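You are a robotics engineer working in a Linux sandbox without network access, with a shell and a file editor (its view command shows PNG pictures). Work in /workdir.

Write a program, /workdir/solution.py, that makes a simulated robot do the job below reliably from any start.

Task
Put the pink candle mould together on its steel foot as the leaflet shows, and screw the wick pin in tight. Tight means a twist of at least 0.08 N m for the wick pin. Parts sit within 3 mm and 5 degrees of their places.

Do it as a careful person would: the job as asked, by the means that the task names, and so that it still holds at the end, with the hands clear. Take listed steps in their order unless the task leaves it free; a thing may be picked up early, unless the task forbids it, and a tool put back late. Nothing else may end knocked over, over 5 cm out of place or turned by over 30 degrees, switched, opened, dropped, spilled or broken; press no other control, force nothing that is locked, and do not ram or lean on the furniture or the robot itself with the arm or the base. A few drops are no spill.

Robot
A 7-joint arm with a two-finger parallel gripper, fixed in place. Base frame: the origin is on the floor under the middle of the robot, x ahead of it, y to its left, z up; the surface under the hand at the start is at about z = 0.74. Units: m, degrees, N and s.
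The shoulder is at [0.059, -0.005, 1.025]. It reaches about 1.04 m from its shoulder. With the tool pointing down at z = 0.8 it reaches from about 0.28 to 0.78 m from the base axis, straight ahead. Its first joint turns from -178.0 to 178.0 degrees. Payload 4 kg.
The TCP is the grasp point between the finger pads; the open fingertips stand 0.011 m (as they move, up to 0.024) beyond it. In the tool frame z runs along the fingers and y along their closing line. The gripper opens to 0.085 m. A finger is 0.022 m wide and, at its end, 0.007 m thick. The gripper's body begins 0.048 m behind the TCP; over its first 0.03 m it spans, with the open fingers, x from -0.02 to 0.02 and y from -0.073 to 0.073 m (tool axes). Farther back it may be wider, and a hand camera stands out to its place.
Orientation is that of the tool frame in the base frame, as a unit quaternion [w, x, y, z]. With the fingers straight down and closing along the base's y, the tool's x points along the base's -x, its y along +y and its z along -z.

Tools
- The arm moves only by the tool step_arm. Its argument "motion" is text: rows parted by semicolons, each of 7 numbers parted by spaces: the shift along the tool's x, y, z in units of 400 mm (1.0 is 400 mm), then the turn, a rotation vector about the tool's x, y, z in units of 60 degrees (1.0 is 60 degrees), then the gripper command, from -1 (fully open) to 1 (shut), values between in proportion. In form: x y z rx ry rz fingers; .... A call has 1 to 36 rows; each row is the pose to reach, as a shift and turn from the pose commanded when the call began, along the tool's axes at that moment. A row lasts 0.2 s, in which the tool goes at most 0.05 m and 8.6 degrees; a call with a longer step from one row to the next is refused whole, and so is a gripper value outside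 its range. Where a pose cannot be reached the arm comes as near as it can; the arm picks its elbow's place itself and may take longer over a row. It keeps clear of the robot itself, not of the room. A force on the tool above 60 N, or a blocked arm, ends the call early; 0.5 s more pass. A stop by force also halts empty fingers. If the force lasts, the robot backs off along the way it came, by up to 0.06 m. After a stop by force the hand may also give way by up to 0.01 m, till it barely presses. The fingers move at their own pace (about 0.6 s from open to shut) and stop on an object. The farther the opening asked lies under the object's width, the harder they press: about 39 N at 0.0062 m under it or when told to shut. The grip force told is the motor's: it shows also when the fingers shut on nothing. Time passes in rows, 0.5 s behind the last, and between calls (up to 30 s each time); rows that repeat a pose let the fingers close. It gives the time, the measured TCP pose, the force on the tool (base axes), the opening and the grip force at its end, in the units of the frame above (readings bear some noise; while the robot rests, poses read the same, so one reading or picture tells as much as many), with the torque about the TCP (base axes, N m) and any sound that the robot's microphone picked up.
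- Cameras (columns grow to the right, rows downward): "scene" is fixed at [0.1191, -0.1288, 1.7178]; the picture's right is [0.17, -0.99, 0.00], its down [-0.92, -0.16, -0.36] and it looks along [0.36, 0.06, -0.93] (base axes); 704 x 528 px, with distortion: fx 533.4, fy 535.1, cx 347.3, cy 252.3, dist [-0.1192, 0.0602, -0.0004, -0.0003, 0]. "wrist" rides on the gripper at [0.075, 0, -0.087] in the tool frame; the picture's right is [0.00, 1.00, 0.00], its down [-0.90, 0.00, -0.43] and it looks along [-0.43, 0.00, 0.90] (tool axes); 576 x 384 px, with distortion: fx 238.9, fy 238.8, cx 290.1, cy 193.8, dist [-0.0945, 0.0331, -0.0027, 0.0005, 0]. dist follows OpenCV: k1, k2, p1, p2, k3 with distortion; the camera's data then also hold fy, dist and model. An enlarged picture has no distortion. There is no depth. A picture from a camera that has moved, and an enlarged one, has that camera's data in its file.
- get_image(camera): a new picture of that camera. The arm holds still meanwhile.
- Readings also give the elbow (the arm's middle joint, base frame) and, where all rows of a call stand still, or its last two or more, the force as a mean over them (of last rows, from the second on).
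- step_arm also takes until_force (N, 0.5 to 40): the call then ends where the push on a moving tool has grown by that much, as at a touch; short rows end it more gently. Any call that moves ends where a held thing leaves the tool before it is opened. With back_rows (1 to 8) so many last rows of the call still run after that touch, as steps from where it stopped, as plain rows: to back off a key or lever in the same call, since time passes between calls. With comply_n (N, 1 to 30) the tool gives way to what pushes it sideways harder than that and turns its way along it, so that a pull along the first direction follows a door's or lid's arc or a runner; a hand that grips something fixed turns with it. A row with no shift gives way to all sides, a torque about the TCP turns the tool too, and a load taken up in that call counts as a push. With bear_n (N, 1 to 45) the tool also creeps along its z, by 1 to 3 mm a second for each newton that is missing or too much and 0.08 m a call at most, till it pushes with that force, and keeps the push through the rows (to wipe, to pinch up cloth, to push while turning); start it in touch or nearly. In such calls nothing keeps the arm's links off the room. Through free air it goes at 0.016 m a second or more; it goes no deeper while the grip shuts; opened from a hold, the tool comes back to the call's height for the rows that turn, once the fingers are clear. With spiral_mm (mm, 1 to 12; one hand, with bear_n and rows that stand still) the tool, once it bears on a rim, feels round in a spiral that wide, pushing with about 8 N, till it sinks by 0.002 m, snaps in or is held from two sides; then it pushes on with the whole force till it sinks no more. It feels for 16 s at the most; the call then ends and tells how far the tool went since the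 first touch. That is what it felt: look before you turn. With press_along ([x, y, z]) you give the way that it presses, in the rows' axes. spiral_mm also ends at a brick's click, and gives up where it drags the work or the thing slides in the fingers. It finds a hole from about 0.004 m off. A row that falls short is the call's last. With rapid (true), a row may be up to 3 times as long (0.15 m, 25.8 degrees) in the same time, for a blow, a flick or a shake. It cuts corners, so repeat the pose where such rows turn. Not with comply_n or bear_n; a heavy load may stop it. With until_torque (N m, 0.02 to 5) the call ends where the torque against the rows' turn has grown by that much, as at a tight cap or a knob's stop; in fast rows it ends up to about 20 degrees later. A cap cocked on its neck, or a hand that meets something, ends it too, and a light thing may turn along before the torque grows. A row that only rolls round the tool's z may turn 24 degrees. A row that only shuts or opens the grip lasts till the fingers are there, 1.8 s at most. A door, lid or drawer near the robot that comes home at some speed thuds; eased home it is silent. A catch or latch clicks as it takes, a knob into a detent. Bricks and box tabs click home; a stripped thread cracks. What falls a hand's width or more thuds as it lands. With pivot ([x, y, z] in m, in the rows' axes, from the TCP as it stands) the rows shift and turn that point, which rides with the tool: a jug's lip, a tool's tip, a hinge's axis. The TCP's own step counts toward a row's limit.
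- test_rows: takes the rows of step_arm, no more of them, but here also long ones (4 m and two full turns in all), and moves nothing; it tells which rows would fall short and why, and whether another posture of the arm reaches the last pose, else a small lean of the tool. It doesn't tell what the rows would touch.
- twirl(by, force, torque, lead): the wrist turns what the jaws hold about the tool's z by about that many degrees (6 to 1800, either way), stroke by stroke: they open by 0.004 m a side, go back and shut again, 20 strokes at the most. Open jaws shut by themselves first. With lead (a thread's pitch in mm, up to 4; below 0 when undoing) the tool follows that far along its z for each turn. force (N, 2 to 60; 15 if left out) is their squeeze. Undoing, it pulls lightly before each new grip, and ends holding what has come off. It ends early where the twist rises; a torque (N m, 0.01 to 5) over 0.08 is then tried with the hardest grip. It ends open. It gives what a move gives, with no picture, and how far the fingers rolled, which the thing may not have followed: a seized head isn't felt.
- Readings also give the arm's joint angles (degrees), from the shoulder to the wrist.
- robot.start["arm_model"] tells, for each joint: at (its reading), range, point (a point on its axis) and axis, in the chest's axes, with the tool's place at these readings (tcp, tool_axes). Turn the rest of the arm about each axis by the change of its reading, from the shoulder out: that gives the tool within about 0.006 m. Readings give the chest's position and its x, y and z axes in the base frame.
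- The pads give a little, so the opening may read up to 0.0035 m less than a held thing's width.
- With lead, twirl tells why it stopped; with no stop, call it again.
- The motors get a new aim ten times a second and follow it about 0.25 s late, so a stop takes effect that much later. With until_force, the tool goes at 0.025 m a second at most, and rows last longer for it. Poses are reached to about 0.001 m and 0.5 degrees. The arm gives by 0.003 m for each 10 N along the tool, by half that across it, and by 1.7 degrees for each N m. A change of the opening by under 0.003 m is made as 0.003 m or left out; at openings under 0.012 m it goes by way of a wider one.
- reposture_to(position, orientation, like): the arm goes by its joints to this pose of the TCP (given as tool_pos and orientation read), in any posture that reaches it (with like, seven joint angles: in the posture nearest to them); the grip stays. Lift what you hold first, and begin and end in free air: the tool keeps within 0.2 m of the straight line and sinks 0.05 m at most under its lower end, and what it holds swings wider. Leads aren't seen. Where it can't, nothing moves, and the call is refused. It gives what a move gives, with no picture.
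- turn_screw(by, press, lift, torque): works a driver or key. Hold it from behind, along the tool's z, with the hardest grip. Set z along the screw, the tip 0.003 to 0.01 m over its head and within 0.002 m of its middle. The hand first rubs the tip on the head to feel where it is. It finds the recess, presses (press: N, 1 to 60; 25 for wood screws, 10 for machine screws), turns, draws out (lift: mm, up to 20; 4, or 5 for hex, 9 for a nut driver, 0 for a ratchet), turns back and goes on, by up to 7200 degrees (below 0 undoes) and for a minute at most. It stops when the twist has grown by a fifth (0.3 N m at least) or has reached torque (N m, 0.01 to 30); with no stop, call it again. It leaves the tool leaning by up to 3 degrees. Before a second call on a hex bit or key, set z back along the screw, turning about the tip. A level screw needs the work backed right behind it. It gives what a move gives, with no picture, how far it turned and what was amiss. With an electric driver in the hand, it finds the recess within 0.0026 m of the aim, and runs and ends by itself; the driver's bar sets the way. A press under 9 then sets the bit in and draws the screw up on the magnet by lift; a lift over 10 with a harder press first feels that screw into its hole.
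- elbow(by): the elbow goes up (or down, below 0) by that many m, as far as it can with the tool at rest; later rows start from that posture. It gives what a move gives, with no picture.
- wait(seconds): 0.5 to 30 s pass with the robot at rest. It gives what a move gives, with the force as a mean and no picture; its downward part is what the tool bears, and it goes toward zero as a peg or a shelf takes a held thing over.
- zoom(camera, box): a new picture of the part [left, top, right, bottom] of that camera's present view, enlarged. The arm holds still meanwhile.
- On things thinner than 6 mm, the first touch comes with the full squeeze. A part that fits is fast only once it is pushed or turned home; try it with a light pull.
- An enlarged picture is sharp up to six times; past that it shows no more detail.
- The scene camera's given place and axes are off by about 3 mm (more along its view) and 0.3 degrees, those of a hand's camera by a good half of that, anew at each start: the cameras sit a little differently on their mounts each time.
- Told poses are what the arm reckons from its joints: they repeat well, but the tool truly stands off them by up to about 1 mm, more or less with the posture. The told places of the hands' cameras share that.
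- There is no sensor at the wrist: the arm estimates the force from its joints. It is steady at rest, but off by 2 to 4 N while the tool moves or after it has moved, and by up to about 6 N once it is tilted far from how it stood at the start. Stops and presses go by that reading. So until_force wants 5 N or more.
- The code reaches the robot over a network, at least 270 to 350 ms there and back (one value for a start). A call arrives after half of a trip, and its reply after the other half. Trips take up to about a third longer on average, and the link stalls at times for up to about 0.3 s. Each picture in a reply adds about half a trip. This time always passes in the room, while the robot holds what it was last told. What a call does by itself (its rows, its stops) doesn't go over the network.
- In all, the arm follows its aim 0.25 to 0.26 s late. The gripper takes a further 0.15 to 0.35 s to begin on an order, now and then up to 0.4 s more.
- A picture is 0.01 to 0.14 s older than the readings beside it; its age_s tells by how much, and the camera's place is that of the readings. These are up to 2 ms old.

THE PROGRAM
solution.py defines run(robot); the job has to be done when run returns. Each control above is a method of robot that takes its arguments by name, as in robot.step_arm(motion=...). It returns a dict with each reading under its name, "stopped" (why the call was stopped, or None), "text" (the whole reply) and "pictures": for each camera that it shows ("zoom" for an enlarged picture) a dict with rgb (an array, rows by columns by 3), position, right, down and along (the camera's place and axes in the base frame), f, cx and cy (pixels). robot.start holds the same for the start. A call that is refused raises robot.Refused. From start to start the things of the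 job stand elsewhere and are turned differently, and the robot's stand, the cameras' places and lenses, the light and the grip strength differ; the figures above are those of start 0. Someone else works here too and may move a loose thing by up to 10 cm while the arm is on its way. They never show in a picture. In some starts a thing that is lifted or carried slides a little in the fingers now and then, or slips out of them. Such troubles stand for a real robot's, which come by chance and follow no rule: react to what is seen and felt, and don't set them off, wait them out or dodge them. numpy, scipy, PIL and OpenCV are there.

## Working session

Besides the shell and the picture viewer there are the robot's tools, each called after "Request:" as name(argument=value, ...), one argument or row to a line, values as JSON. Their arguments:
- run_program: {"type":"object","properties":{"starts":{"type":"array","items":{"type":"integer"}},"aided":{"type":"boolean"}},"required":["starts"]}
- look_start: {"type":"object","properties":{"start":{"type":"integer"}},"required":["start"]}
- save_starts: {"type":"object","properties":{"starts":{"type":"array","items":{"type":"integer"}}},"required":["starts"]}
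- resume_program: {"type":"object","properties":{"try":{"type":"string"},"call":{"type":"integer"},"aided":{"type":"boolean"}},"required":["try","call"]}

Start 0 reads:
t: 0.0
tool_pos: [0.4197, 0.1513, 1.0873]
orientation: [0.001, 0.0, 1.0, -0.001]
force: [0.0, 0.0, 0.0]
torque: [0.0, 0.0, 0.0]
grip_width: 0.0852
finger_force: 0.0
joint angles: [-9.5, 14.8, -42.2, 85.8, 10.1, 83.2, 147.0]
elbow: [0.161, -0.024, 1.4328]
chest position: [0.0002, 0.0, 1.0248]
chest axes: [[1.0, 0.0, 0.0], [0.0, 1.0, 0.0], [0.0, 0.0, 1.0]]
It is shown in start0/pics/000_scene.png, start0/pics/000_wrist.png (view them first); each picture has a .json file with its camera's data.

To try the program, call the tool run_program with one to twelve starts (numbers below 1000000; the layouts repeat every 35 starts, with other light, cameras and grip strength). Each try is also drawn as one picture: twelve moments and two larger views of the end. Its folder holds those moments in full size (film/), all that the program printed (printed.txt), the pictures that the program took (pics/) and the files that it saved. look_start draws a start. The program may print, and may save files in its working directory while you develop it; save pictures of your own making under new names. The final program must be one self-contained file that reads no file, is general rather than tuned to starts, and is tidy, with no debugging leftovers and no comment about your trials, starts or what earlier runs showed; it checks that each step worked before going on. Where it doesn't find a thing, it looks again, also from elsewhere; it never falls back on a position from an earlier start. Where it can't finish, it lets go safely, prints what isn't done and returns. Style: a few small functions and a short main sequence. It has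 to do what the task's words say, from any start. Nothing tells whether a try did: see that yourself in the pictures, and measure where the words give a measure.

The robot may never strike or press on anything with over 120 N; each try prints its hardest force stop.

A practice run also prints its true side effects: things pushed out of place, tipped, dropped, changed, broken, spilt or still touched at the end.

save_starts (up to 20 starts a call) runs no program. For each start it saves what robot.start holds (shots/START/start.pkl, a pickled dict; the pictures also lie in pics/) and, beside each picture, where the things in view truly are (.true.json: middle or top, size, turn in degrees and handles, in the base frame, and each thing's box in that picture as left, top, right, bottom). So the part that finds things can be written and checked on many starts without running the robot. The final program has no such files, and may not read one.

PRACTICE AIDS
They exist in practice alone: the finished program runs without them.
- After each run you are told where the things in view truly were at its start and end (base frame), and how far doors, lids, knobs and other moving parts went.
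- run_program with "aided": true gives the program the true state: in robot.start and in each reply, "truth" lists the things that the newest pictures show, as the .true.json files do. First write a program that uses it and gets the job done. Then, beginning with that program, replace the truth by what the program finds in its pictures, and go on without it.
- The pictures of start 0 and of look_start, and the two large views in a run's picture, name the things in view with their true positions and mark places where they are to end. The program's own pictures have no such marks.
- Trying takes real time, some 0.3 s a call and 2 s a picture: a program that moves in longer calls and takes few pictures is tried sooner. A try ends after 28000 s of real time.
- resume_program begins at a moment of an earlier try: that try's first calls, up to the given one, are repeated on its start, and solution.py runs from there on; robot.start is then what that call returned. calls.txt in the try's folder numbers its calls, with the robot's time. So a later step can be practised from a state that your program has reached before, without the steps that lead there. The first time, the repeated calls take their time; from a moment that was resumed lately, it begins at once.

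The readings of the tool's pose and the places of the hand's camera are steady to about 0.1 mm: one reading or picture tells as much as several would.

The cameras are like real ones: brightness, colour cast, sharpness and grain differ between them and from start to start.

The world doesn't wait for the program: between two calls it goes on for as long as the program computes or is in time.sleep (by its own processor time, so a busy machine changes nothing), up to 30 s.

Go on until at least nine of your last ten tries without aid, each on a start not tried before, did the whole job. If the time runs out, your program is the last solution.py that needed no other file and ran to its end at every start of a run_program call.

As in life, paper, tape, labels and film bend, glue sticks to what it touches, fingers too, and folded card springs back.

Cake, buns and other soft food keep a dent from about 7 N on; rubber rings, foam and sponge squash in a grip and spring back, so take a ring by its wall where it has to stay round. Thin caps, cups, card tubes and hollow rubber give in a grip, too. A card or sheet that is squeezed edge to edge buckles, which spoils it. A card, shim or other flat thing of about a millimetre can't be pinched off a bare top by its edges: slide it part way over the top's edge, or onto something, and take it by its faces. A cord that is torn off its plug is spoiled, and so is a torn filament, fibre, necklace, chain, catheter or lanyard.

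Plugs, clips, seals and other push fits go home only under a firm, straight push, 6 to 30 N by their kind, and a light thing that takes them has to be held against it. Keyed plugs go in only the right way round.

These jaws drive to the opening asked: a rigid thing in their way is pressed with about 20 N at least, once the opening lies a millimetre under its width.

```bash
cd /workdir; ls -laR . | head -50; cat start0/pics/*.json; nproc; python3 -c "import cv2, scipy, numpy; print(cv2.__version__, scipy.__version__, numpy.__version__)"
```

```text
.:
total 16
drwxr-xr-x  4 agent agent 4096 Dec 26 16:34 .
drwxr-xr-x 22 root  root  4096 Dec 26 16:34 ..
drwxr-xr-x  2 agent agent 4096 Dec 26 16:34 pics
drwxr-xr-x  3 agent agent 4096 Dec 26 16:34 start0

./pics:
total 8
drwxr-xr-x 2 agent agent 4096 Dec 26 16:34 .
drwxr-xr-x 4 agent agent 4096 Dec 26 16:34 ..

./start0:
total 12
drwxr-xr-x 3 agent agent 4096 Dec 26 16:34 .
drwxr-xr-x 4 agent agent 4096 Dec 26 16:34 ..
drwxr-xr-x 2 agent agent 4096 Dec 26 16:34 pics

./start0/pics:
total 748
drwxr-xr-x 2 agent agent   4096 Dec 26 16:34 .
drwxr-xr-x 3 agent agent   4096 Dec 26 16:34 ..
-rw-r--r-- 1 agent agent    278 Jan  1  1970 000_scene.json
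-rw-r--r-- 1 agent agent 442074 Jan  1  1970 000_scene.png
-rw-r--r-- 1 agent agent    276 Jan  1  1970 000_wrist.json
-rw-r--r-- 1 agent agent 305840 Jan  1  1970 000_wrist.png
{"position": [0.1191, -0.1288, 1.7178], "right": [0.1685, -0.9857, 0.0], "down": [-0.919, -0.1571, -0.3615], "along": [0.3564, 0.0609, -0.9324], "f": 533.4, "cx": 347.3, "cy": 252.3, "fy": 535.1, "dist": [-0.1192, 0.0602, -0.0004, -0.0003, 0], "model": "radial", "age_s": 0.089}{"position": [0.3449, 0.1514, 1.1751], "right": [0.0005, 1.0, -0.0007], "down": [0.9021, -0.0001, 0.4316], "along": [0.4316, -0.0009, -0.9021], "f": 238.9, "cx": 290.1, "cy": 193.8, "fy": 238.8, "dist": [-0.0945, 0.0331, -0.0027, 0.0005, 0], "model": "radial", "age_s": 0.081}2
4.12.0 1.16.1 2.3.5
```

View /workdir/start0/pics/000_scene.png

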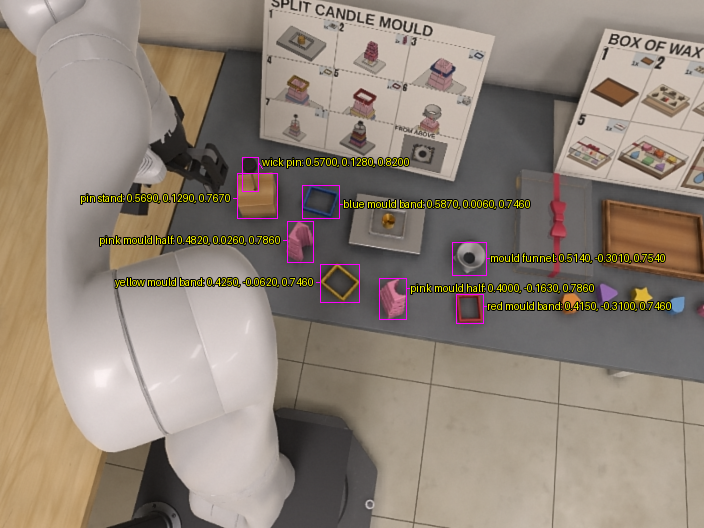

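View /workdir/start0/pics/000_wrist.png

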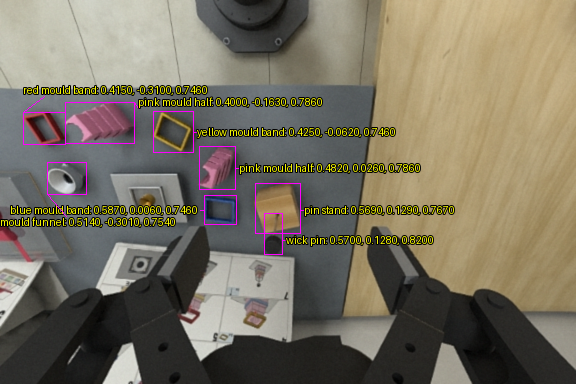

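```bash
cd /workdir; cat > solution.py <<'E'
import numpy as np, cv2
def run(robot):
    print({k:(v if k!='pictures' else list(v)) for k,v in robot.start.items()})
    for box in ([250,0,500,190],[260,15,340,75],[330,25,410,85],[410,35,490,95],[255,55,335,115],[325,65,405,125],[400,80,480,140],[255,95,335,155],[320,105,400,165],[390,120,470,180],[220,140,500,350],[340,180,440,260],[220,145,320,225],[270,200,370,310],[430,230,510,330],[360,265,430,330]):
        r=robot.zoom(camera='scene',box=box)
        print(r['text'], r['pictures']['zoom']['rgb'].shape, {k:v for k,v in r['pictures']['zoom'].items() if k!='rgb'})
E
```

```text
(no output)
```

Request:
run_program(
  starts=[0],
  aided=true,
)

```text
start 0: the program ran to its end; ended at 7 s after 16 calls; force stops 0; side effects: none; picture: runs/001_start0/film.png
truly, at the start (base frame, m): pink mould half middle [0.4, -0.163, 0.786], turned 120.0 degrees; pink mould half middle [0.482, 0.026, 0.786], turned 70.0 degrees; blue mould band middle [0.587, 0.006, 0.746], turned 82.0 degrees; yellow mould band middle [0.425, -0.062, 0.746], turned 59.0 degrees; red mould band middle [0.415, -0.31, 0.746], turned 11.0 degrees; mould funnel middle [0.514, -0.301, 0.754], turned -43.0 degrees; wick pin middle [0.57, 0.128, 0.82], turned 14.0 degrees; pin stand middle [0.569, 0.129, 0.767], turned -76.0 degrees
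truly, at the end (base frame, m): pink mould half middle [0.4, -0.163, 0.786], turned 120.0 degrees; pink mould half middle [0.482, 0.026, 0.786], turned 70.0 degrees; blue mould band middle [0.587, 0.006, 0.746], turned 82.0 degrees; yellow mould band middle [0.425, -0.062, 0.746], turned 59.0 degrees; red mould band middle [0.415, -0.31, 0.746], turned 11.0 degrees; mould funnel middle [0.514, -0.301, 0.754], turned -43.0 degrees; wick pin middle [0.57, 0.128, 0.82], turned 14.0 degrees; pin stand middle [0.569, 0.129, 0.767], turned -76.0 degrees
 -0.3615]), 'along': array([ 0.3564,  0.0609, -0.9324]), 'f': 4551.8, 'cx': 803.5, 'cy': 1355.3, 'age_s': 0.09}
8.60 times; it has an f, cx and cy of its own (525, 704, 3) {'position': array([ 0.1191, -0.1288,  1.7178]), 'right': array([ 0.1685, -0.9857,  0.    ]), 'down': array([-0.919 , -0.1571, -0.3615]), 'along': array([ 0.3564,  0.0609, -0.9324]), 'f': 4585.2, 'cx': 241.3, 'cy': 1274.6, 'age_s': 0.097}
8.55 times; it has an f, cx and cy of its own (525, 704, 3) {'position': array([ 0.1191, -0.1288,  1.7178]), 'right': array([ 0.1685, -0.9857,  0.    ]), 'down': array([-0.919 , -0.1571, -0.3615]), 'along': array([ 0.3564,  0.0609, -0.9324]), 'f': 4558.5, 'cx': -362.3, 'cy': 1141.9, 'age_s': 0.094}
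2.47 times; it has an f, cx and cy of its own (525, 704, 3) {'position': array([ 0.1191, -0.1288,  1.7178]), 'right': array([ 0.1685, -0.9857,  0.    ]), 'down': array([-0.919 , -0.1571, -0.3615]), 'along': array([ 0.3564,  0.0609, -0.9324]), 'f': 1318.6, 'cx': 319.4, 'cy': 280.5, 'age_s': 0.101}
6.55 times; it has an f, cx and cy of its own (525, 704, 3) {'position': array([ 0.1191, -0.1288,  1.7178]), 'right': array([ 0.1685, -0.9857,  0.    ]), 'down': array([-0.919 , -0.1571, -0.3615]), 'along': array([ 0.3564,  0.0609, -0.9324]), 'f': 3491.3, 'cx': 70.8, 'cy': 474.4, 'age_s': 0.074}
6.49 times; it has an f, cx and cy of its own (525, 704, 3) {'position': array([ 0.1191, -0.1288,  1.7178]), 'right': array([ 0.1685, -0.9857,  0.    ]), 'down': array([-0.919 , -0.1571, -0.3615]), 'along': array([ 0.3564,  0.0609, -0.9324]), 'f': 3460.4, 'cx': 858.1, 'cy': 701.6, 'age_s': 0.071}
4.77 times; it has an f, cx and cy of its own (525, 704, 3) {'position': array([ 0.1191, -0.1288,  1.7178]), 'right': array([ 0.1685, -0.9857,  0.    ]), 'down': array([-0.919 , -0.1571, -0.3615]), 'along': array([ 0.3564,  0.0609, -0.9324]), 'f': 2544.0, 'cx': 482.8, 'cy': 249.3, 'age_s': 0.078}
5.20 times; it has an f, cx and cy of its own (525, 704, 3) {'position': array([ 0.1191, -0.1288,  1.7178]), 'right': array([ 0.1685, -0.9857,  0.    ]), 'down': array([-0.919 , -0.1571, -0.3615]), 'along': array([ 0.3564,  0.0609, -0.9324]), 'f': 2771.4, 'cx': -292.0, 'cy': 116.5, 'age_s': 0.085}
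8.05 times; it has an f, cx and cy of its own (525, 704, 3) {'position': array([ 0.1191, -0.1288,  1.7178]), 'right': array([ 0.1685, -0.9857,  0.    ]), 'down': array([-0.919 , -0.1571, -0.3615]), 'along': array([ 0.3564,  0.0609, -0.9324]), 'f': 4295.8, 'cx': -33.9, 'cy': -102.3, 'age_s': 0.092}
```

Request:
save_starts(
  starts=[0,1,2,3,4,5,6,7,8,9,10,11,12,13,14,15,16,17,18,19],
)

```text
shots/0: start.pkl, pics/000_scene.true.json, pics/000_wrist.true.json
shots/1: start.pkl, pics/000_scene.true.json, pics/000_wrist.true.json
shots/2: start.pkl, pics/000_scene.true.json, pics/000_wrist.true.json
shots/3: start.pkl, pics/000_scene.true.json, pics/000_wrist.true.json
shots/4: start.pkl, pics/000_scene.true.json, pics/000_wrist.true.json
shots/5: start.pkl, pics/000_scene.true.json, pics/000_wrist.true.json
shots/6: start.pkl, pics/000_scene.true.json, pics/000_wrist.true.json
shots/7: start.pkl, pics/000_scene.true.json, pics/000_wrist.true.json
shots/8: start.pkl, pics/000_scene.true.json, pics/000_wrist.true.json
shots/9: start.pkl, pics/000_scene.true.json, pics/000_wrist.true.json
shots/10: start.pkl, pics/000_scene.true.json, pics/000_wrist.true.json
shots/11: start.pkl, pics/000_scene.true.json, pics/000_wrist.true.json
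shots/12: start.pkl, pics/000_scene.true.json, pics/000_wrist.true.json
shots/13: start.pkl, pics/000_scene.true.json, pics/000_wrist.true.json
shots/14: start.pkl, pics/000_scene.true.json, pics/000_wrist.true.json
shots/15: start.pkl, pics/000_scene.true.json, pics/000_wrist.true.json
shots/16: start.pkl, pics/000_scene.true.json, pics/000_wrist.true.json
shots/17: start.pkl, pics/000_scene.true.json, pics/000_wrist.true.json
shots/18: start.pkl, pics/000_scene.true.json, pics/000_wrist.true.json
shots/19: start.pkl, pics/000_scene.true.json, pics/000_wrist.true.json
```

```bash
cd /workdir; ls -R runs/001_start0 | head -80; head -c 3000 runs/001_start0/printed.txt; echo; cat shots/0/pics/000_scene.true.json
```

```text
runs/001_start0:
calls.txt
film
film.png
pics
printed.txt
solution.py

runs/001_start0/film:
00_0s.png
01_0s.png
02_0s.png
03_5s.png
04_5s.png
05_5s.png
06_5s.png
07_5s.png
08_5s.png
09_7s.png
10_7s.png
11_7s.png

runs/001_start0/pics:
000_scene.json
000_scene.png
000_wrist.json
000_wrist.png
001_zoom.json
001_zoom.png
002_zoom.json
002_zoom.png
003_zoom.json
003_zoom.png
004_zoom.json
004_zoom.png
005_zoom.json
005_zoom.png
006_zoom.json
006_zoom.png
007_zoom.json
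007_zoom.png
008_zoom.json
008_zoom.png
009_zoom.json
009_zoom.png
010_zoom.json
010_zoom.png
011_zoom.json
011_zoom.png
012_zoom.json
012_zoom.png
013_zoom.json
013_zoom.png
015_zoom.json
015_zoom.png
016_zoom.json
016_zoom.png
017_zoom.json
017_zoom.png
{'stopped': None, 'text': 't: 0.0\ntool_pos: [0.4197, 0.1513, 1.0873]\norientation: [0.001, 0.0, 1.0, -0.001]\nforce: [0.0, 0.0, 0.0]\ntorque: [0.0, 0.0, 0.0]\ngrip_width: 0.0852\nfinger_force: 0.0\njoint angles: [-9.5, 14.8, -42.2, 85.8, 10.1, 83.2, 147.0]\nelbow: [0.161, -0.024, 1.4328]\nchest position: [0.0002, 0.0, 1.0248]\nchest axes: [[1.0, 0.0, 0.0], [0.0, 1.0, 0.0], [0.0, 0.0, 1.0]]', 't': 0.0, 'tool_pos': [0.4197, 0.1513, 1.0873], 'orientation': [0.001, 0.0, 1.0, -0.001], 'force': [0.0, 0.0, 0.0], 'torque': [0.0, 0.0, 0.0], 'grip_width': 0.0852, 'finger_force': 0.0, 'joint angles': [-9.5, 14.8, -42.2, 85.8, 10.1, 83.2, 147.0], 'elbow': [0.161, -0.024, 1.4328], 'chest position': [0.0002, 0.0, 1.0248], 'chest axes': [[1.0, 0.0, 0.0], [0.0, 1.0, 0.0], [0.0, 0.0, 1.0]], 'truth': [{'name': 'pink mould half', 'centre': [0.4, -0.163, 0.786], 'size': [0.029, 0.05, 0.092], 'yaw': 120.0, 'tilt': 0, 'foot_top_z': [0.74, 0.832]}, {'name': 'pink mould half', 'centre': [0.482, 0.026, 0.786], 'size': [0.029, 0.05, 0.092], 'yaw': 70.0, 'tilt': 0, 'foot_top_z': [0.74, 0.832]}, {'name': 'blue mould band', 'centre': [0.587, 0.006, 0.746], 'size': [0.062, 0.054, 0.012], 'yaw': 82.0, 'tilt': 0, 'foot_top_z': [0.74, 0.752]}, {'name': 'yellow mould band', 'centre': [0.425, -0.062, 0.746], 'size': [0.057, 0.049, 0.012], 'yaw': 59.0, 'tilt': 0, 'foot_top_z': [0.74, 0.752]}, {'name': 'red mould band', 'centre': [0.415, -0.31, 0.746], 'size': [0.052, 0.044, 0.012], 'yaw': 11.0, 'tilt': 0, 'foot_top_z': [0.74, 0.752]}, {'name': 'mould funnel',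 'centre': [0.514, -0.301, 0.754], 'size': [0.054, 0.054, 0.028], 'yaw': -43.0, 'tilt': 0, 'foot_top_z': [0.74, 0.768]}, {'name': 'wick pin', 'centre': [0.57, 0.128, 0.82], 'size': [0.026, 0.026, 0.141], 'yaw': 14.0, 'tilt': 2, 'foot_top_z': [0.75, 0.891]}, {'name': 'pin stand', 'centre': [0.569, 0.129, 0.767], 'size': [0.07, 0.07, 0.055], 'yaw': -76.0, 'tilt': 0, 'foot_top_z': [0.74, 0.795]}], 'pictures': ['scene', 'wrist'], 'arm_model': {'at': [-9.45, 14.82, -42.22, 85.77, 10.05, 83.21, 146.97], 'range': [[-175.0, 175.0], [-126.0, 126.0], [-175.0, 175.0], [2.0, 145.0], [-175.0, 175.0], [-117.0, 117.0], [-175.0, 175.0]], 'point': [[0.06, 0.0, -0.1284], [0.0591, -0.0053, 0.0], [0.1112, -0.0204, 0.2034], [0.1609, -0.0239, 0.4079], [0.3312, 0.0941, 0.3844], [0.4194, 0.1515, 0.372], [0.4195, 0.1515, 0.2045]], 'axis': [[0.0, 0.0, 1.0], [0.1642, 0.9864, 0.0], [-0.2523, 0.042, -0.9667], [-0.5192, 0.8372, 0.1719], [-0.8329, -0.5407, 0.1176], [-0.5447, 0.8387, -0.0015], [-0.0013, 0.0009, 1.0]], 'slides': [False, False, False, False, False, False, False], 'tcp': [0.4197, 0.1514, 0.0625], 'tool_axes': [[-1.0, 0.0005, -0.0013], [0.0005, 1.0, -0.0009], [0.0013, -0.0009, -1.0]]}}
2.66 times; it has an f, cx and cy of its own (525, 704, 3) {'position': array([ 0.1191, -0.1288,  1.7178]), 'right': array([ 0.1685, -0.9857,  0.    ]), 'down': array([-0.919 , -0.1571, -0.3615]), 'along': array([ 0.3564,  0.0609, -0.9324]), 'f': 1417.0, 'cx': 27
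{"time_s": 0.0, "things": [{"name": "pink mould half", "centre": [0.4, -0.163, 0.786], "size": [0.029, 0.05, 0.092], "yaw": 120.0, "tilt": 0, "foot_top_z": [0.74, 0.832], "box": [379, 278, 406, 319]}, {"name": "pink mould half", "centre": [0.482, 0.026, 0.786], "size": [0.029, 0.05, 0.092], "yaw": 70.0, "tilt": 0, "foot_top_z": [0.74, 0.832], "box": [287, 221, 313, 262]}, {"name": "blue mould band", "centre": [0.587, 0.006, 0.746], "size": [0.062, 0.054, 0.012], "yaw": 82.0, "tilt": 0, "foot_top_z": [0.74, 0.752], "box": [302, 185, 339, 218]}, {"name": "yellow mould band", "centre": [0.425, -0.062, 0.746], "size": [0.057, 0.049, 0.012], "yaw": 59.0, "tilt": 0, "foot_top_z": [0.74, 0.752], "box": [320, 264, 359, 302]}, {"name": "red mould band", "centre": [0.415, -0.31, 0.746], "size": [0.052, 0.044, 0.012], "yaw": 11.0, "tilt": 0, "foot_top_z": [0.74, 0.752], "box": [456, 294, 483, 323]}, {"name": "mould funnel", "centre": [0.514, -0.301, 0.754], "size": [0.054, 0.054, 0.028], "yaw": -43.0, "tilt": 0, "foot_top_z": [0.74, 0.768], "box": [452, 242, 486, 275]}, {"name": "wick pin", "centre": [0.57, 0.128, 0.82], "size": [0.026, 0.026, 0.141], "yaw": 14.0, "tilt": 2, "foot_top_z": [0.75, 0.891], "box": [242, 157, 258, 191]}, {"name": "pin stand", "centre": [0.569, 0.129, 0.767], "size": [0.07, 0.07, 0.055], "yaw": -76.0, "tilt": 0, "foot_top_z": [0.74, 0.795], "box": [237, 173, 277, 218]}]}
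```

View /workdir/runs/001_start0/film.png

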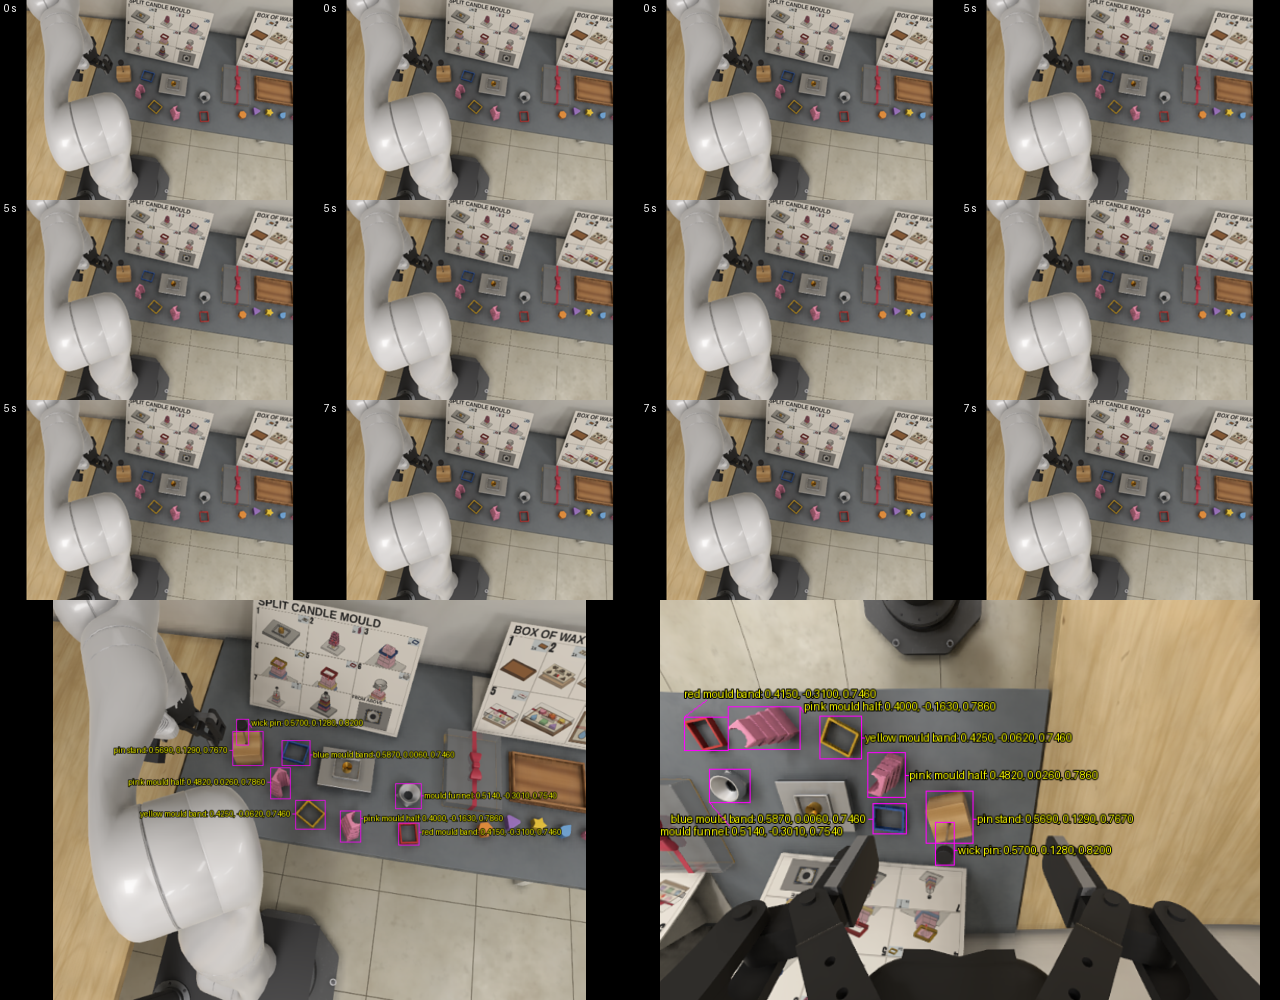

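```bash
cd /workdir; cat > mont.py <<'E'
import sys, cv2, numpy as np
def mont(files,out,cols=3,w=None):
    ims=[cv2.imread(f) if isinstance(f,str) else f for f in files]
    if w: ims=[cv2.resize(i,(w,int(i.shape[0]*w/i.shape[1])),interpolation=cv2.INTER_AREA if w<i.shape[1] else cv2.INTER_CUBIC) for i in ims]
    H=max(i.shape[0] for i in ims);W=max(i.shape[1] for i in ims)
    rows=(len(ims)+cols-1)//cols
    M=np.zeros((rows*H,cols*W,3),np.uint8)
    for k,i in enumerate(ims):
        M[k//cols*H:k//cols*H+i.shape[0],k%cols*W:k%cols*W+i.shape[1]]=i
    cv2.imwrite(out,M)
if __name__=='__main__':
    mont(sys.argv[4:],sys.argv[1],int(sys.argv[2]),int(sys.argv[3]) or None)
E
P=runs/001_start0/pics; python3 mont.py /tmp/a.png 3 560 $P/00[2-9]_zoom.png $P/010_zoom.png; python3 mont.py /tmp/b.png 3 600 $P/01[1-7]_zoom.png
```

```text
(no output)
```

View /tmp/a.png

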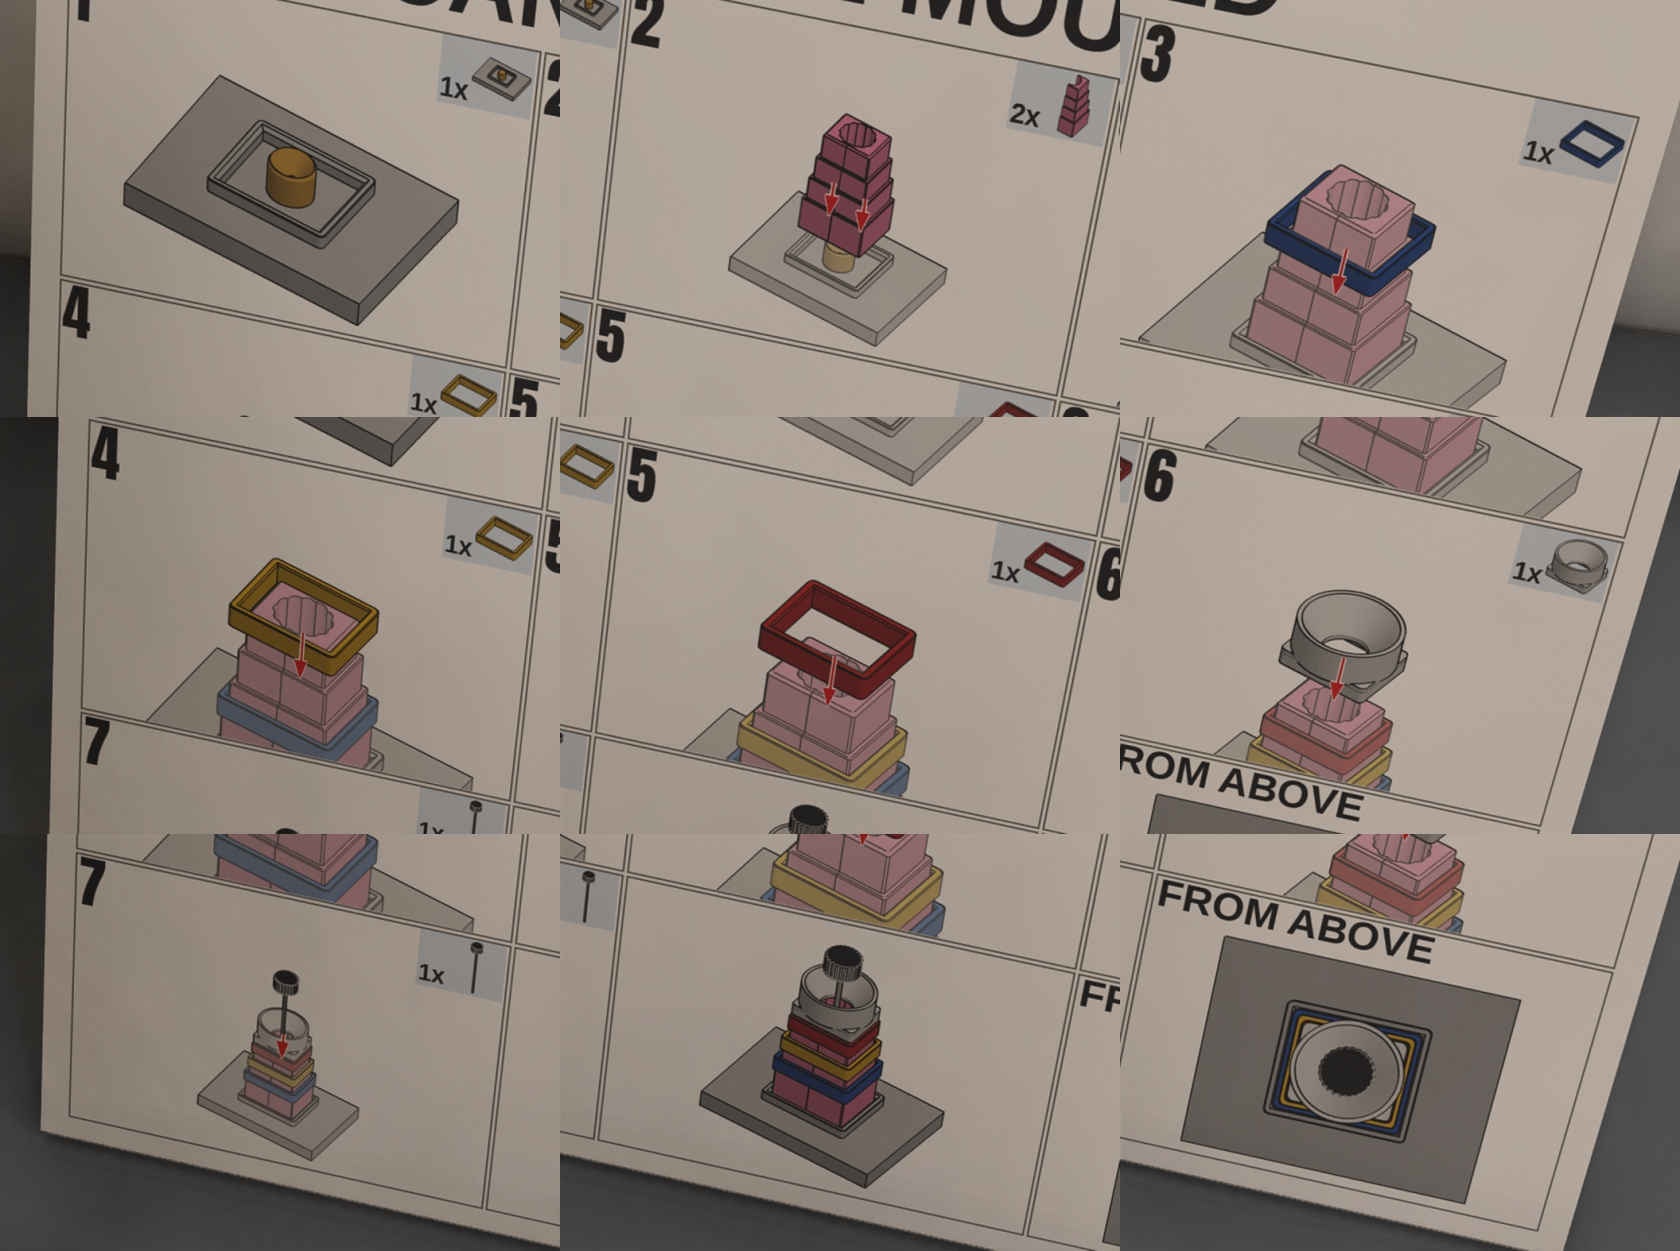

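View /tmp/b.png

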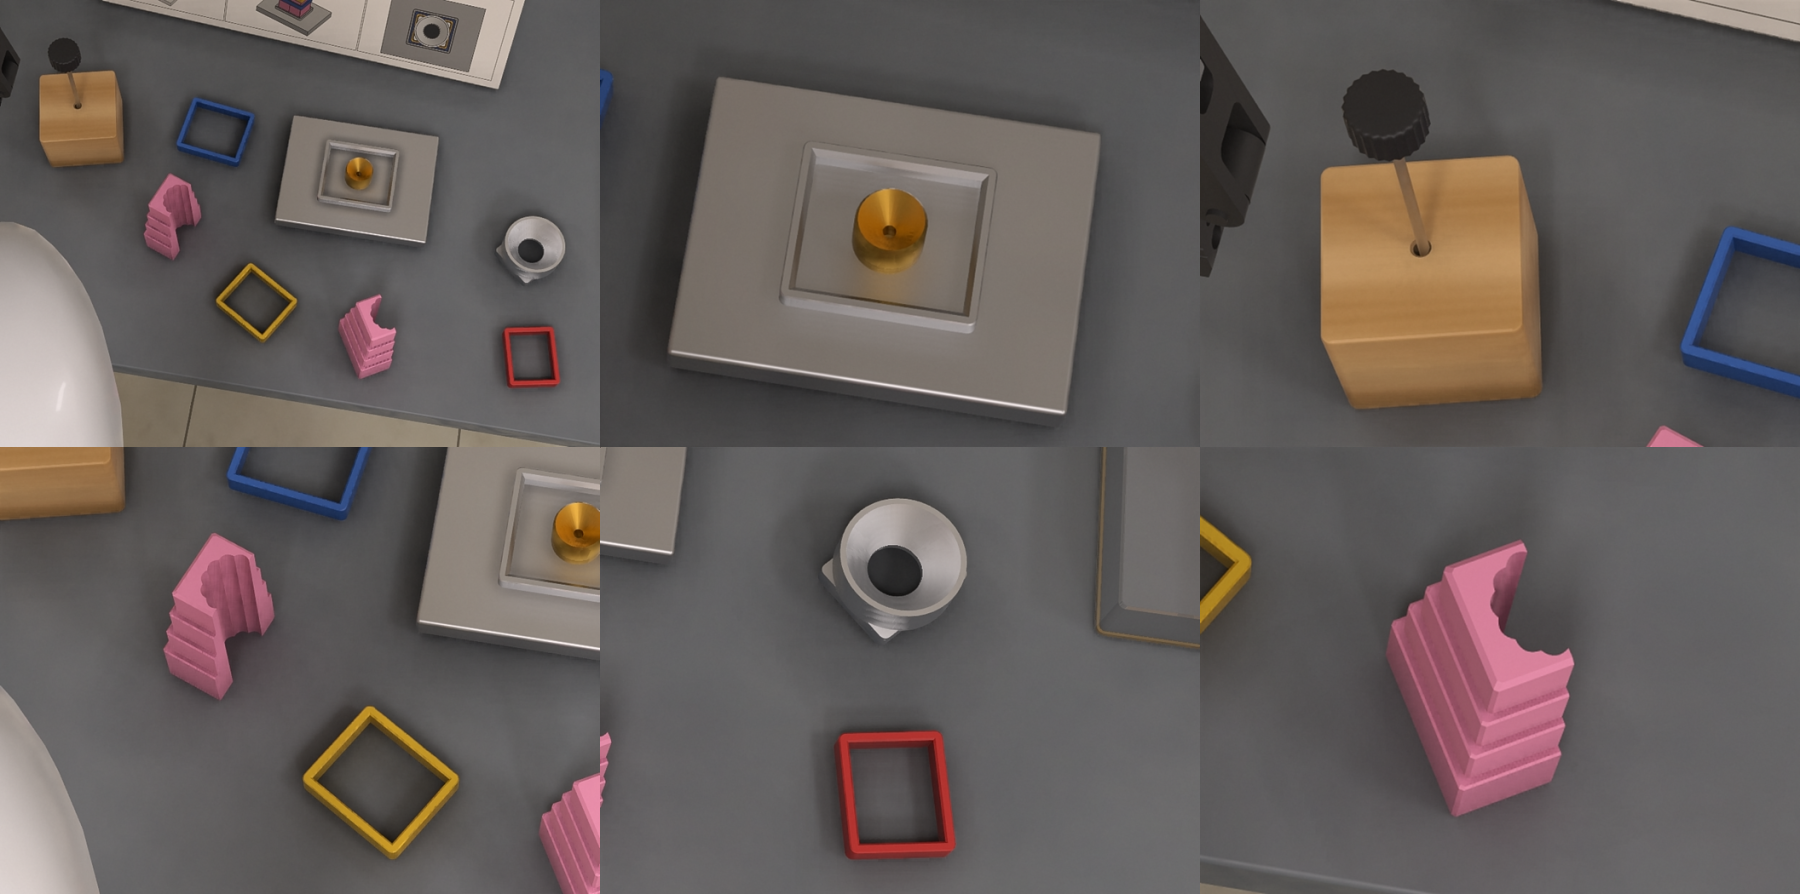

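```bash
cd /workdir; python3 mont.py /tmp/a.png 4 480 $(for i in 1 2 3 4 5 6 7 8 9 10 11 12 13 14 15 16; do echo shots/$i/pics/000_scene.png; done); python3 - <<'E'
import pickle,json,numpy as np
for s in range(20):
    d=pickle.load(open(f'shots/{s}/start.pkl','rb'))
    print(s,d['tool_pos'],d['orientation'],d['joint angles'],d['chest position'], np.round(d['pictures']['scene']['position'],2), d['pictures']['scene']['rgb'].shape, d['pictures']['wrist']['rgb'].shape, d['pictures']['wrist']['f'])
    t=json.load(open(f'shots/{s}/pics/000_scene.true.json'))['things']
    print('    ',' | '.join(f"{x['name'].split()[0]}{x['name'].split()[-1][:2]} {x['centre'][0]:.2f},{x['centre'][1]:.2f} {x['size']} z{x['foot_top_z'][0]}" if s<4 else f"{x['name'].split()[0]} {x['centre'][0]:.2f},{x['centre'][1]:.2f},{x['yaw']:.0f}" for x in t))
E
```

```text
0 [0.4197, 0.1513, 1.0873] [0.001, 0.0, 1.0, -0.001] [-9.5, 14.8, -42.2, 85.8, 10.1, 83.2, 147.0] [0.0002, 0.0, 1.0248] [ 0.12 -0.13  1.72] (528, 704, 3) (384, 576, 3) 238.9
     pinkha 0.40,-0.16 [0.029, 0.05, 0.092] z0.74 | pinkha 0.48,0.03 [0.029, 0.05, 0.092] z0.74 | blueba 0.59,0.01 [0.062, 0.054, 0.012] z0.74 | yellowba 0.42,-0.06 [0.057, 0.049, 0.012] z0.74 | redba 0.41,-0.31 [0.052, 0.044, 0.012] z0.74 | mouldfu 0.51,-0.30 [0.054, 0.054, 0.028] z0.74 | wickpi 0.57,0.13 [0.026, 0.026, 0.141] z0.75 | pinst 0.57,0.13 [0.07, 0.07, 0.055] z0.74
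1 [0.4332, 0.1538, 1.1201] [0.0, 0.0, 1.0, 0.0] [-5.8, 15.8, -38.7, 77.9, 9.8, 89.6, 148.2] [-0.0001, -0.0, 1.0249] [0.4  0.02 1.74] (528, 704, 3) (384, 576, 3) 238.9
     pinkha 0.58,-0.31 [0.029, 0.05, 0.092] z0.74 | pinkha 0.64,0.17 [0.029, 0.05, 0.092] z0.74 | blueba 0.63,0.04 [0.062, 0.054, 0.012] z0.74 | yellowba 0.68,-0.07 [0.057, 0.049, 0.012] z0.74 | redba 0.60,-0.06 [0.052, 0.044, 0.012] z0.74 | mouldfu 0.73,-0.37 [0.054, 0.054, 0.028] z0.74 | wickpi 0.73,0.03 [0.026, 0.026, 0.141] z0.75
2 [0.3759, -0.2646, 1.1274] [0.0, 0.0, 1.0, 0.0] [-21.5, 13.7, 25.2, 76.8, -5.8, 90.8, -134.0] [-0.0001, -0.0001, 1.0247] [ 0.34 -0.11  1.75] (528, 704, 3) (384, 576, 3) 238.9
     pinkha 0.60,-0.36 [0.029, 0.05, 0.092] z0.74 | pinkha 0.67,0.01 [0.029, 0.05, 0.092] z0.74 | blueba 0.48,-0.05 [0.062, 0.054, 0.012] z0.74 | yellowba 0.68,-0.33 [0.057, 0.049, 0.012] z0.74 | redba 0.48,-0.17 [0.052, 0.044, 0.012] z0.74 | mouldfu 0.45,-0.29 [0.054, 0.054, 0.028] z0.74 | wickpi 0.56,0.06 [0.026, 0.026, 0.141] z0.75
3 [0.3525, 0.2948, 1.0489] [0.0, 0.0, 1.0, 0.001] [40.0, 15.3, -6.6, 88.1, 1.8, 76.6, 133.2] [-0.0, -0.0, 1.0247] [ 0.32 -0.07  1.74] (528, 704, 3) (384, 576, 3) 238.9
     pinkha 0.66,-0.15 [0.029, 0.05, 0.092] z0.74 | pinkha 0.69,0.15 [0.029, 0.05, 0.092] z0.74 | blueba 0.54,0.15 [0.062, 0.054, 0.012] z0.74 | yellowba 0.46,-0.23 [0.057, 0.049, 0.012] z0.74 | redba 0.46,0.14 [0.052, 0.044, 0.012] z0.74 | mouldfu 0.48,-0.06 [0.054, 0.054, 0.028] z0.74 | wickpi 0.54,0.24 [0.026, 0.026, 0.141] z0.75 | pinst 0.54,0.25 [0.07, 0.07, 0.055] z0.74
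4 [0.4385, 0.2661, 1.0868] [0.0, 0.0, 1.0, 0.0] [26.5, 21.5, -13.1, 72.9, 4.8, 86.1, 140.9] [0.0, 0.0001, 1.0248] [0.31 0.12 1.76] (528, 704, 3) (384, 576, 3) 238.9
     pink 0.71,-0.28,92 | pink 0.59,0.03,34 | blue 0.48,-0.01,-64 | yellow 0.73,-0.17,89 | red 0.70,0.01,170 | mould 0.47,-0.30,127 | wick 0.56,0.12,-14 | pin 0.56,0.12,-104
5 [0.4685, 0.2761, 1.0677] [0.001, 0.0, 1.0, 0.0] [25.3, 26.2, -14.6, 69.5, 6.5, 85.1, 140.9] [-0.0002, -0.0001, 1.0247] [ 0.33 -0.23  1.76] (528, 704, 3) (384, 576, 3) 238.9
     pink 0.58,0.05,111 | pink 0.76,-0.17,5 | blue 0.55,0.14,-127 | yellow 0.51,-0.14,101 | red 0.49,0.05,23 | mould 0.58,-0.23,-31 | wick 0.70,0.14,-5 | pin 0.70,0.14,-95
6 [0.4483, -0.0989, 1.1117] [0.0, -0.001, 1.0, 0.001] [13.4, 12.9, 36.5, 81.8, -7.7, 87.9, -157.1] [-0.0, -0.0, 1.0249] [0.38 0.06 1.77] (528, 704, 3) (384, 576, 3) 238.9
     pink 0.52,0.01,-6 | pink 0.72,0.16,-155 | blue 0.46,0.15,-24 | yellow 0.53,-0.23,-70 | red 0.72,0.04,6 | mould 0.72,-0.10,-133 | wick 0.56,0.18,-13 | steel 0.61,-0.09,-90
7 [0.401, 0.3241, 1.1295] [0.0, 0.0, 1.0, 0.0] [44.0, 21.9, 0.9, 63.8, -0.3, 94.4, 136.9] [0.0003, -0.0, 1.0247] [ 0.11 -0.66  1.85] (528, 704, 3) (384, 576, 3) 238.9
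     pink 0.73,-0.20,136 | pink 0.70,0.03,-103 | blue 0.57,-0.05,118 | yellow 0.59,-0.20,-144 | red 0.77,0.12,112 | mould 0.59,-0.30,-72 | wick 0.63,0.12,4
8 [0.4412, -0.1318, 1.1135] [0.001, -0.001, 1.0, 0.0] [4.6, 12.7, 31.3, 81.1, -6.6, 88.0, -153.7] [-0.0, -0.0001, 1.0248] [ 0.23 -0.21  2.05] (528, 704, 3) (384, 576, 3) 238.9
     pink 0.81,-0.30,174 | pink 0.59,-0.26,-58 | blue 0.57,0.00,-107 | yellow 0.67,-0.28,176 | red 0.52,-0.17,-68 | mould 0.51,-0.38,103 | wick 0.66,0.14,1 | steel 0.66,-0.14,-90
9 [0.399, -0.2286, 1.0961] [0.0, 0.0, 1.0, 0.0] [-13.6, 13.5, 27.3, 82.9, -6.2, 85.1, -139.3] [0.0001, -0.0001, 1.0247] [ 0.39 -0.01  1.74] (528, 704, 3) (384, 576, 3) 238.9
     pink 0.76,-0.09,39 | pink 0.68,0.01,-20 | blue 0.52,0.08,44 | yellow 0.54,-0.19,-110 | red 0.52,-0.09,167 | mould 0.56,-0.32,152 | wick 0.64,0.11,25 | steel 0.66,-0.14,-90
10 [0.3456, 0.2586, 1.1086] [0.0, 0.0, 1.0, 0.0] [35.7, 10.1, -7.7, 83.9, 1.4, 86.1, 136.5] [-0.0001, 0.0, 1.0248] [ 0.37 -0.11  1.75] (528, 704, 3) (384, 576, 3) 238.9
     pink 0.74,-0.24,-70 | pink 0.58,0.07,117 | blue 0.46,0.10,139 | yellow 0.61,-0.23,76 | red 0.48,0.01,80 | mould 0.49,-0.19,22 | wick 0.62,0.17,32 | pin 0.62,0.17,-58
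11 [0.3018, -0.3469, 1.0356] [0.0, 0.0, 1.0, 0.0] [-54.5, 16.5, 1.1, 88.8, -0.3, 74.7, -124.4] [0.0, -0.0001, 1.0249] [ 0.21 -0.15  1.74] (528, 704, 3) (384, 576, 3) 238.9
     pink 0.66,-0.24,-76 | pink 0.44,0.05,-177 | blue 0.41,-0.07,-116 | yellow 0.44,-0.18,-156 | red 0.59,0.01,7 | mould 0.61,-0.31,119 | wick 0.52,0.10,4 | orange 0.45,-0.50,-73 | purple 0.49,-0.57,-50 | clear 0.61,-0.46,1 | steel 0.56,-0.14,-90 | yellow 0.49,-0.64,-112
12 [0.3938, 0.2371, 1.1155] [0.0, 0.002, 1.0, 0.0] [26.8, 13.6, -11.2, 78.4, 2.6, 88.2, 142.1] [0.0001, -0.0001, 1.025] [0.38 0.06 1.74] (528, 704, 3) (384, 576, 3) 238.9
     pink 0.65,0.10,-117 | pink 0.49,0.19,14 | blue 0.56,0.24,-92 | yellow 0.51,-0.11,9 | red 0.50,0.04,-157 | mould 0.51,-0.22,-145 | wick 0.69,0.20,15
13 [0.4649, 0.0655, 1.1143] [0.001, 0.0, 1.0, 0.0] [-34.8, 27.2, -72.5, 77.3, 25.9, 93.4, 146.0] [0.0001, -0.0001, 1.0249] [ 0.41 -0.23  1.71] (528, 704, 3) (384, 576, 3) 238.9
     pink 0.76,-0.19,56 | pink 0.61,0.23,33 | blue 0.52,0.16,-34 | yellow 0.65,-0.17,53 | red 0.53,0.04,-150 | mould 0.56,-0.19,125 | wick 0.72,0.19,29 | steel 0.66,-0.04,-90 | pin 0.72,0.19,-61
14 [0.3872, -0.3309, 1.04] [0.0, 0.0, 1.0, 0.0] [-38.9, 22.0, 9.9, 80.2, -3.8, 78.2, -131.0] [-0.0001, 0.0001, 1.0249] [0.24 0.06 1.68] (528, 704, 3) (384, 576, 3) 238.9
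     pink 0.71,-0.28,50 | pink 0.47,-0.02,5 | blue 0.54,0.18,-155 | yellow 0.72,-0.08,-86 | red 0.61,-0.02,-9 | mould 0.49,-0.26,-179 | wick 0.67,0.12,20 | orange 0.50,-0.50,-73 | purple 0.54,-0.57,-50 | clear 0.66,-0.46,1 | steel 0.61,-0.14,-90 | yellow 0.54,-0.64,-112
15 [0.4682, 0.2755, 1.057] [0.0, -0.001, 1.0, 0.0] [23.6, 26.6, -17.3, 71.1, 7.7, 83.4, 140.0] [-0.0001, 0.0001, 1.0249] [0.27 0.14 1.68] (528, 704, 3) (384, 576, 3) 238.9
     pink 0.60,-0.16,42 | pink 0.72,-0.16,-112 | blue 0.58,0.16,-130 | yellow 0.52,-0.23,88 | red 0.73,-0.02,28 | mould 0.49,-0.13,130 | wick 0.69,0.14,-9 | pin 0.69,0.14,-99
16 [0.3585, 0.1143, 1.1431] [0.0, 0.002, 1.0, 0.0] [117.5, -14.7, 78.9, 89.6, 14.4, 93.2, 141.7] [-0.0001, -0.0001, 1.0248] [ 0.27 -0.18  1.74] (528, 704, 3) (384, 576, 3) 238.9
     pink 0.64,-0.00,125 | pink 0.68,0.08,-97 | blue 0.49,-0.01,-163 | yellow 0.59,-0.33,-123 | red 0.42,-0.12,-17 | mould 0.41,-0.24,110 | wick 0.53,0.09,-16 | pin 0.53,0.09,-106
17 [0.3374, -0.3123, 1.0466] [0.0, 0.0, 1.0, 0.0] [-48.6, 15.5, 0.0, 88.2, 0.0, 76.3, -131.4] [-0.0, -0.0001, 1.0247] [ 0.24 -0.07  1.73] (528, 704, 3) (384, 576, 3) 238.9
     pink 0.70,-0.18,-2 | pink 0.69,-0.30,-44 | blue 0.47,-0.07,79 | yellow 0.60,-0.27,-76 | red 0.50,-0.17,-66 | mould 0.65,0.03,169 | wick 0.50,0.12,-2 | orange 0.50,-0.50,-73 | purple 0.54,-0.57,-50 | steel 0.61,-0.14,-90
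18 [0.2911, -0.356, 1.0567] [0.0, 0.0, 1.0, 0.0] [-55.5, 16.0, 2.3, 85.6, -0.6, 78.4, -122.1] [-0.0001, -0.0002, 1.0246] [ 0.27 -0.04  1.7 ] (528, 704, 3) (384, 576, 3) 238.9
     pink 0.56,-0.33,78 | pink 0.47,-0.32,-37 | blue 0.54,-0.05,150 | yellow 0.71,-0.18,-97 | red 0.65,-0.04,-35 | mould 0.50,-0.42,-165 | wick 0.59,0.08,27 | orange 0.50,-0.55,-73
19 [0.4268, 0.1992, 1.1002] [0.0, -0.001, 1.0, 0.001] [5.9, 16.9, -31.3, 79.1, 8.6, 86.4, 143.5] [-0.0, 0.0, 1.0248] [ 0.27 -0.27  2.06] (528, 704, 3) (384, 576, 3) 238.9
     pink 0.60,-0.16,156 | pink 0.81,0.11,169 | blue 0.57,0.03,-111 | yellow 0.77,-0.29,76 | red 0.61,0.16,2 | mould 0.63,-0.27,89 | wick 0.72,0.08,-18
```

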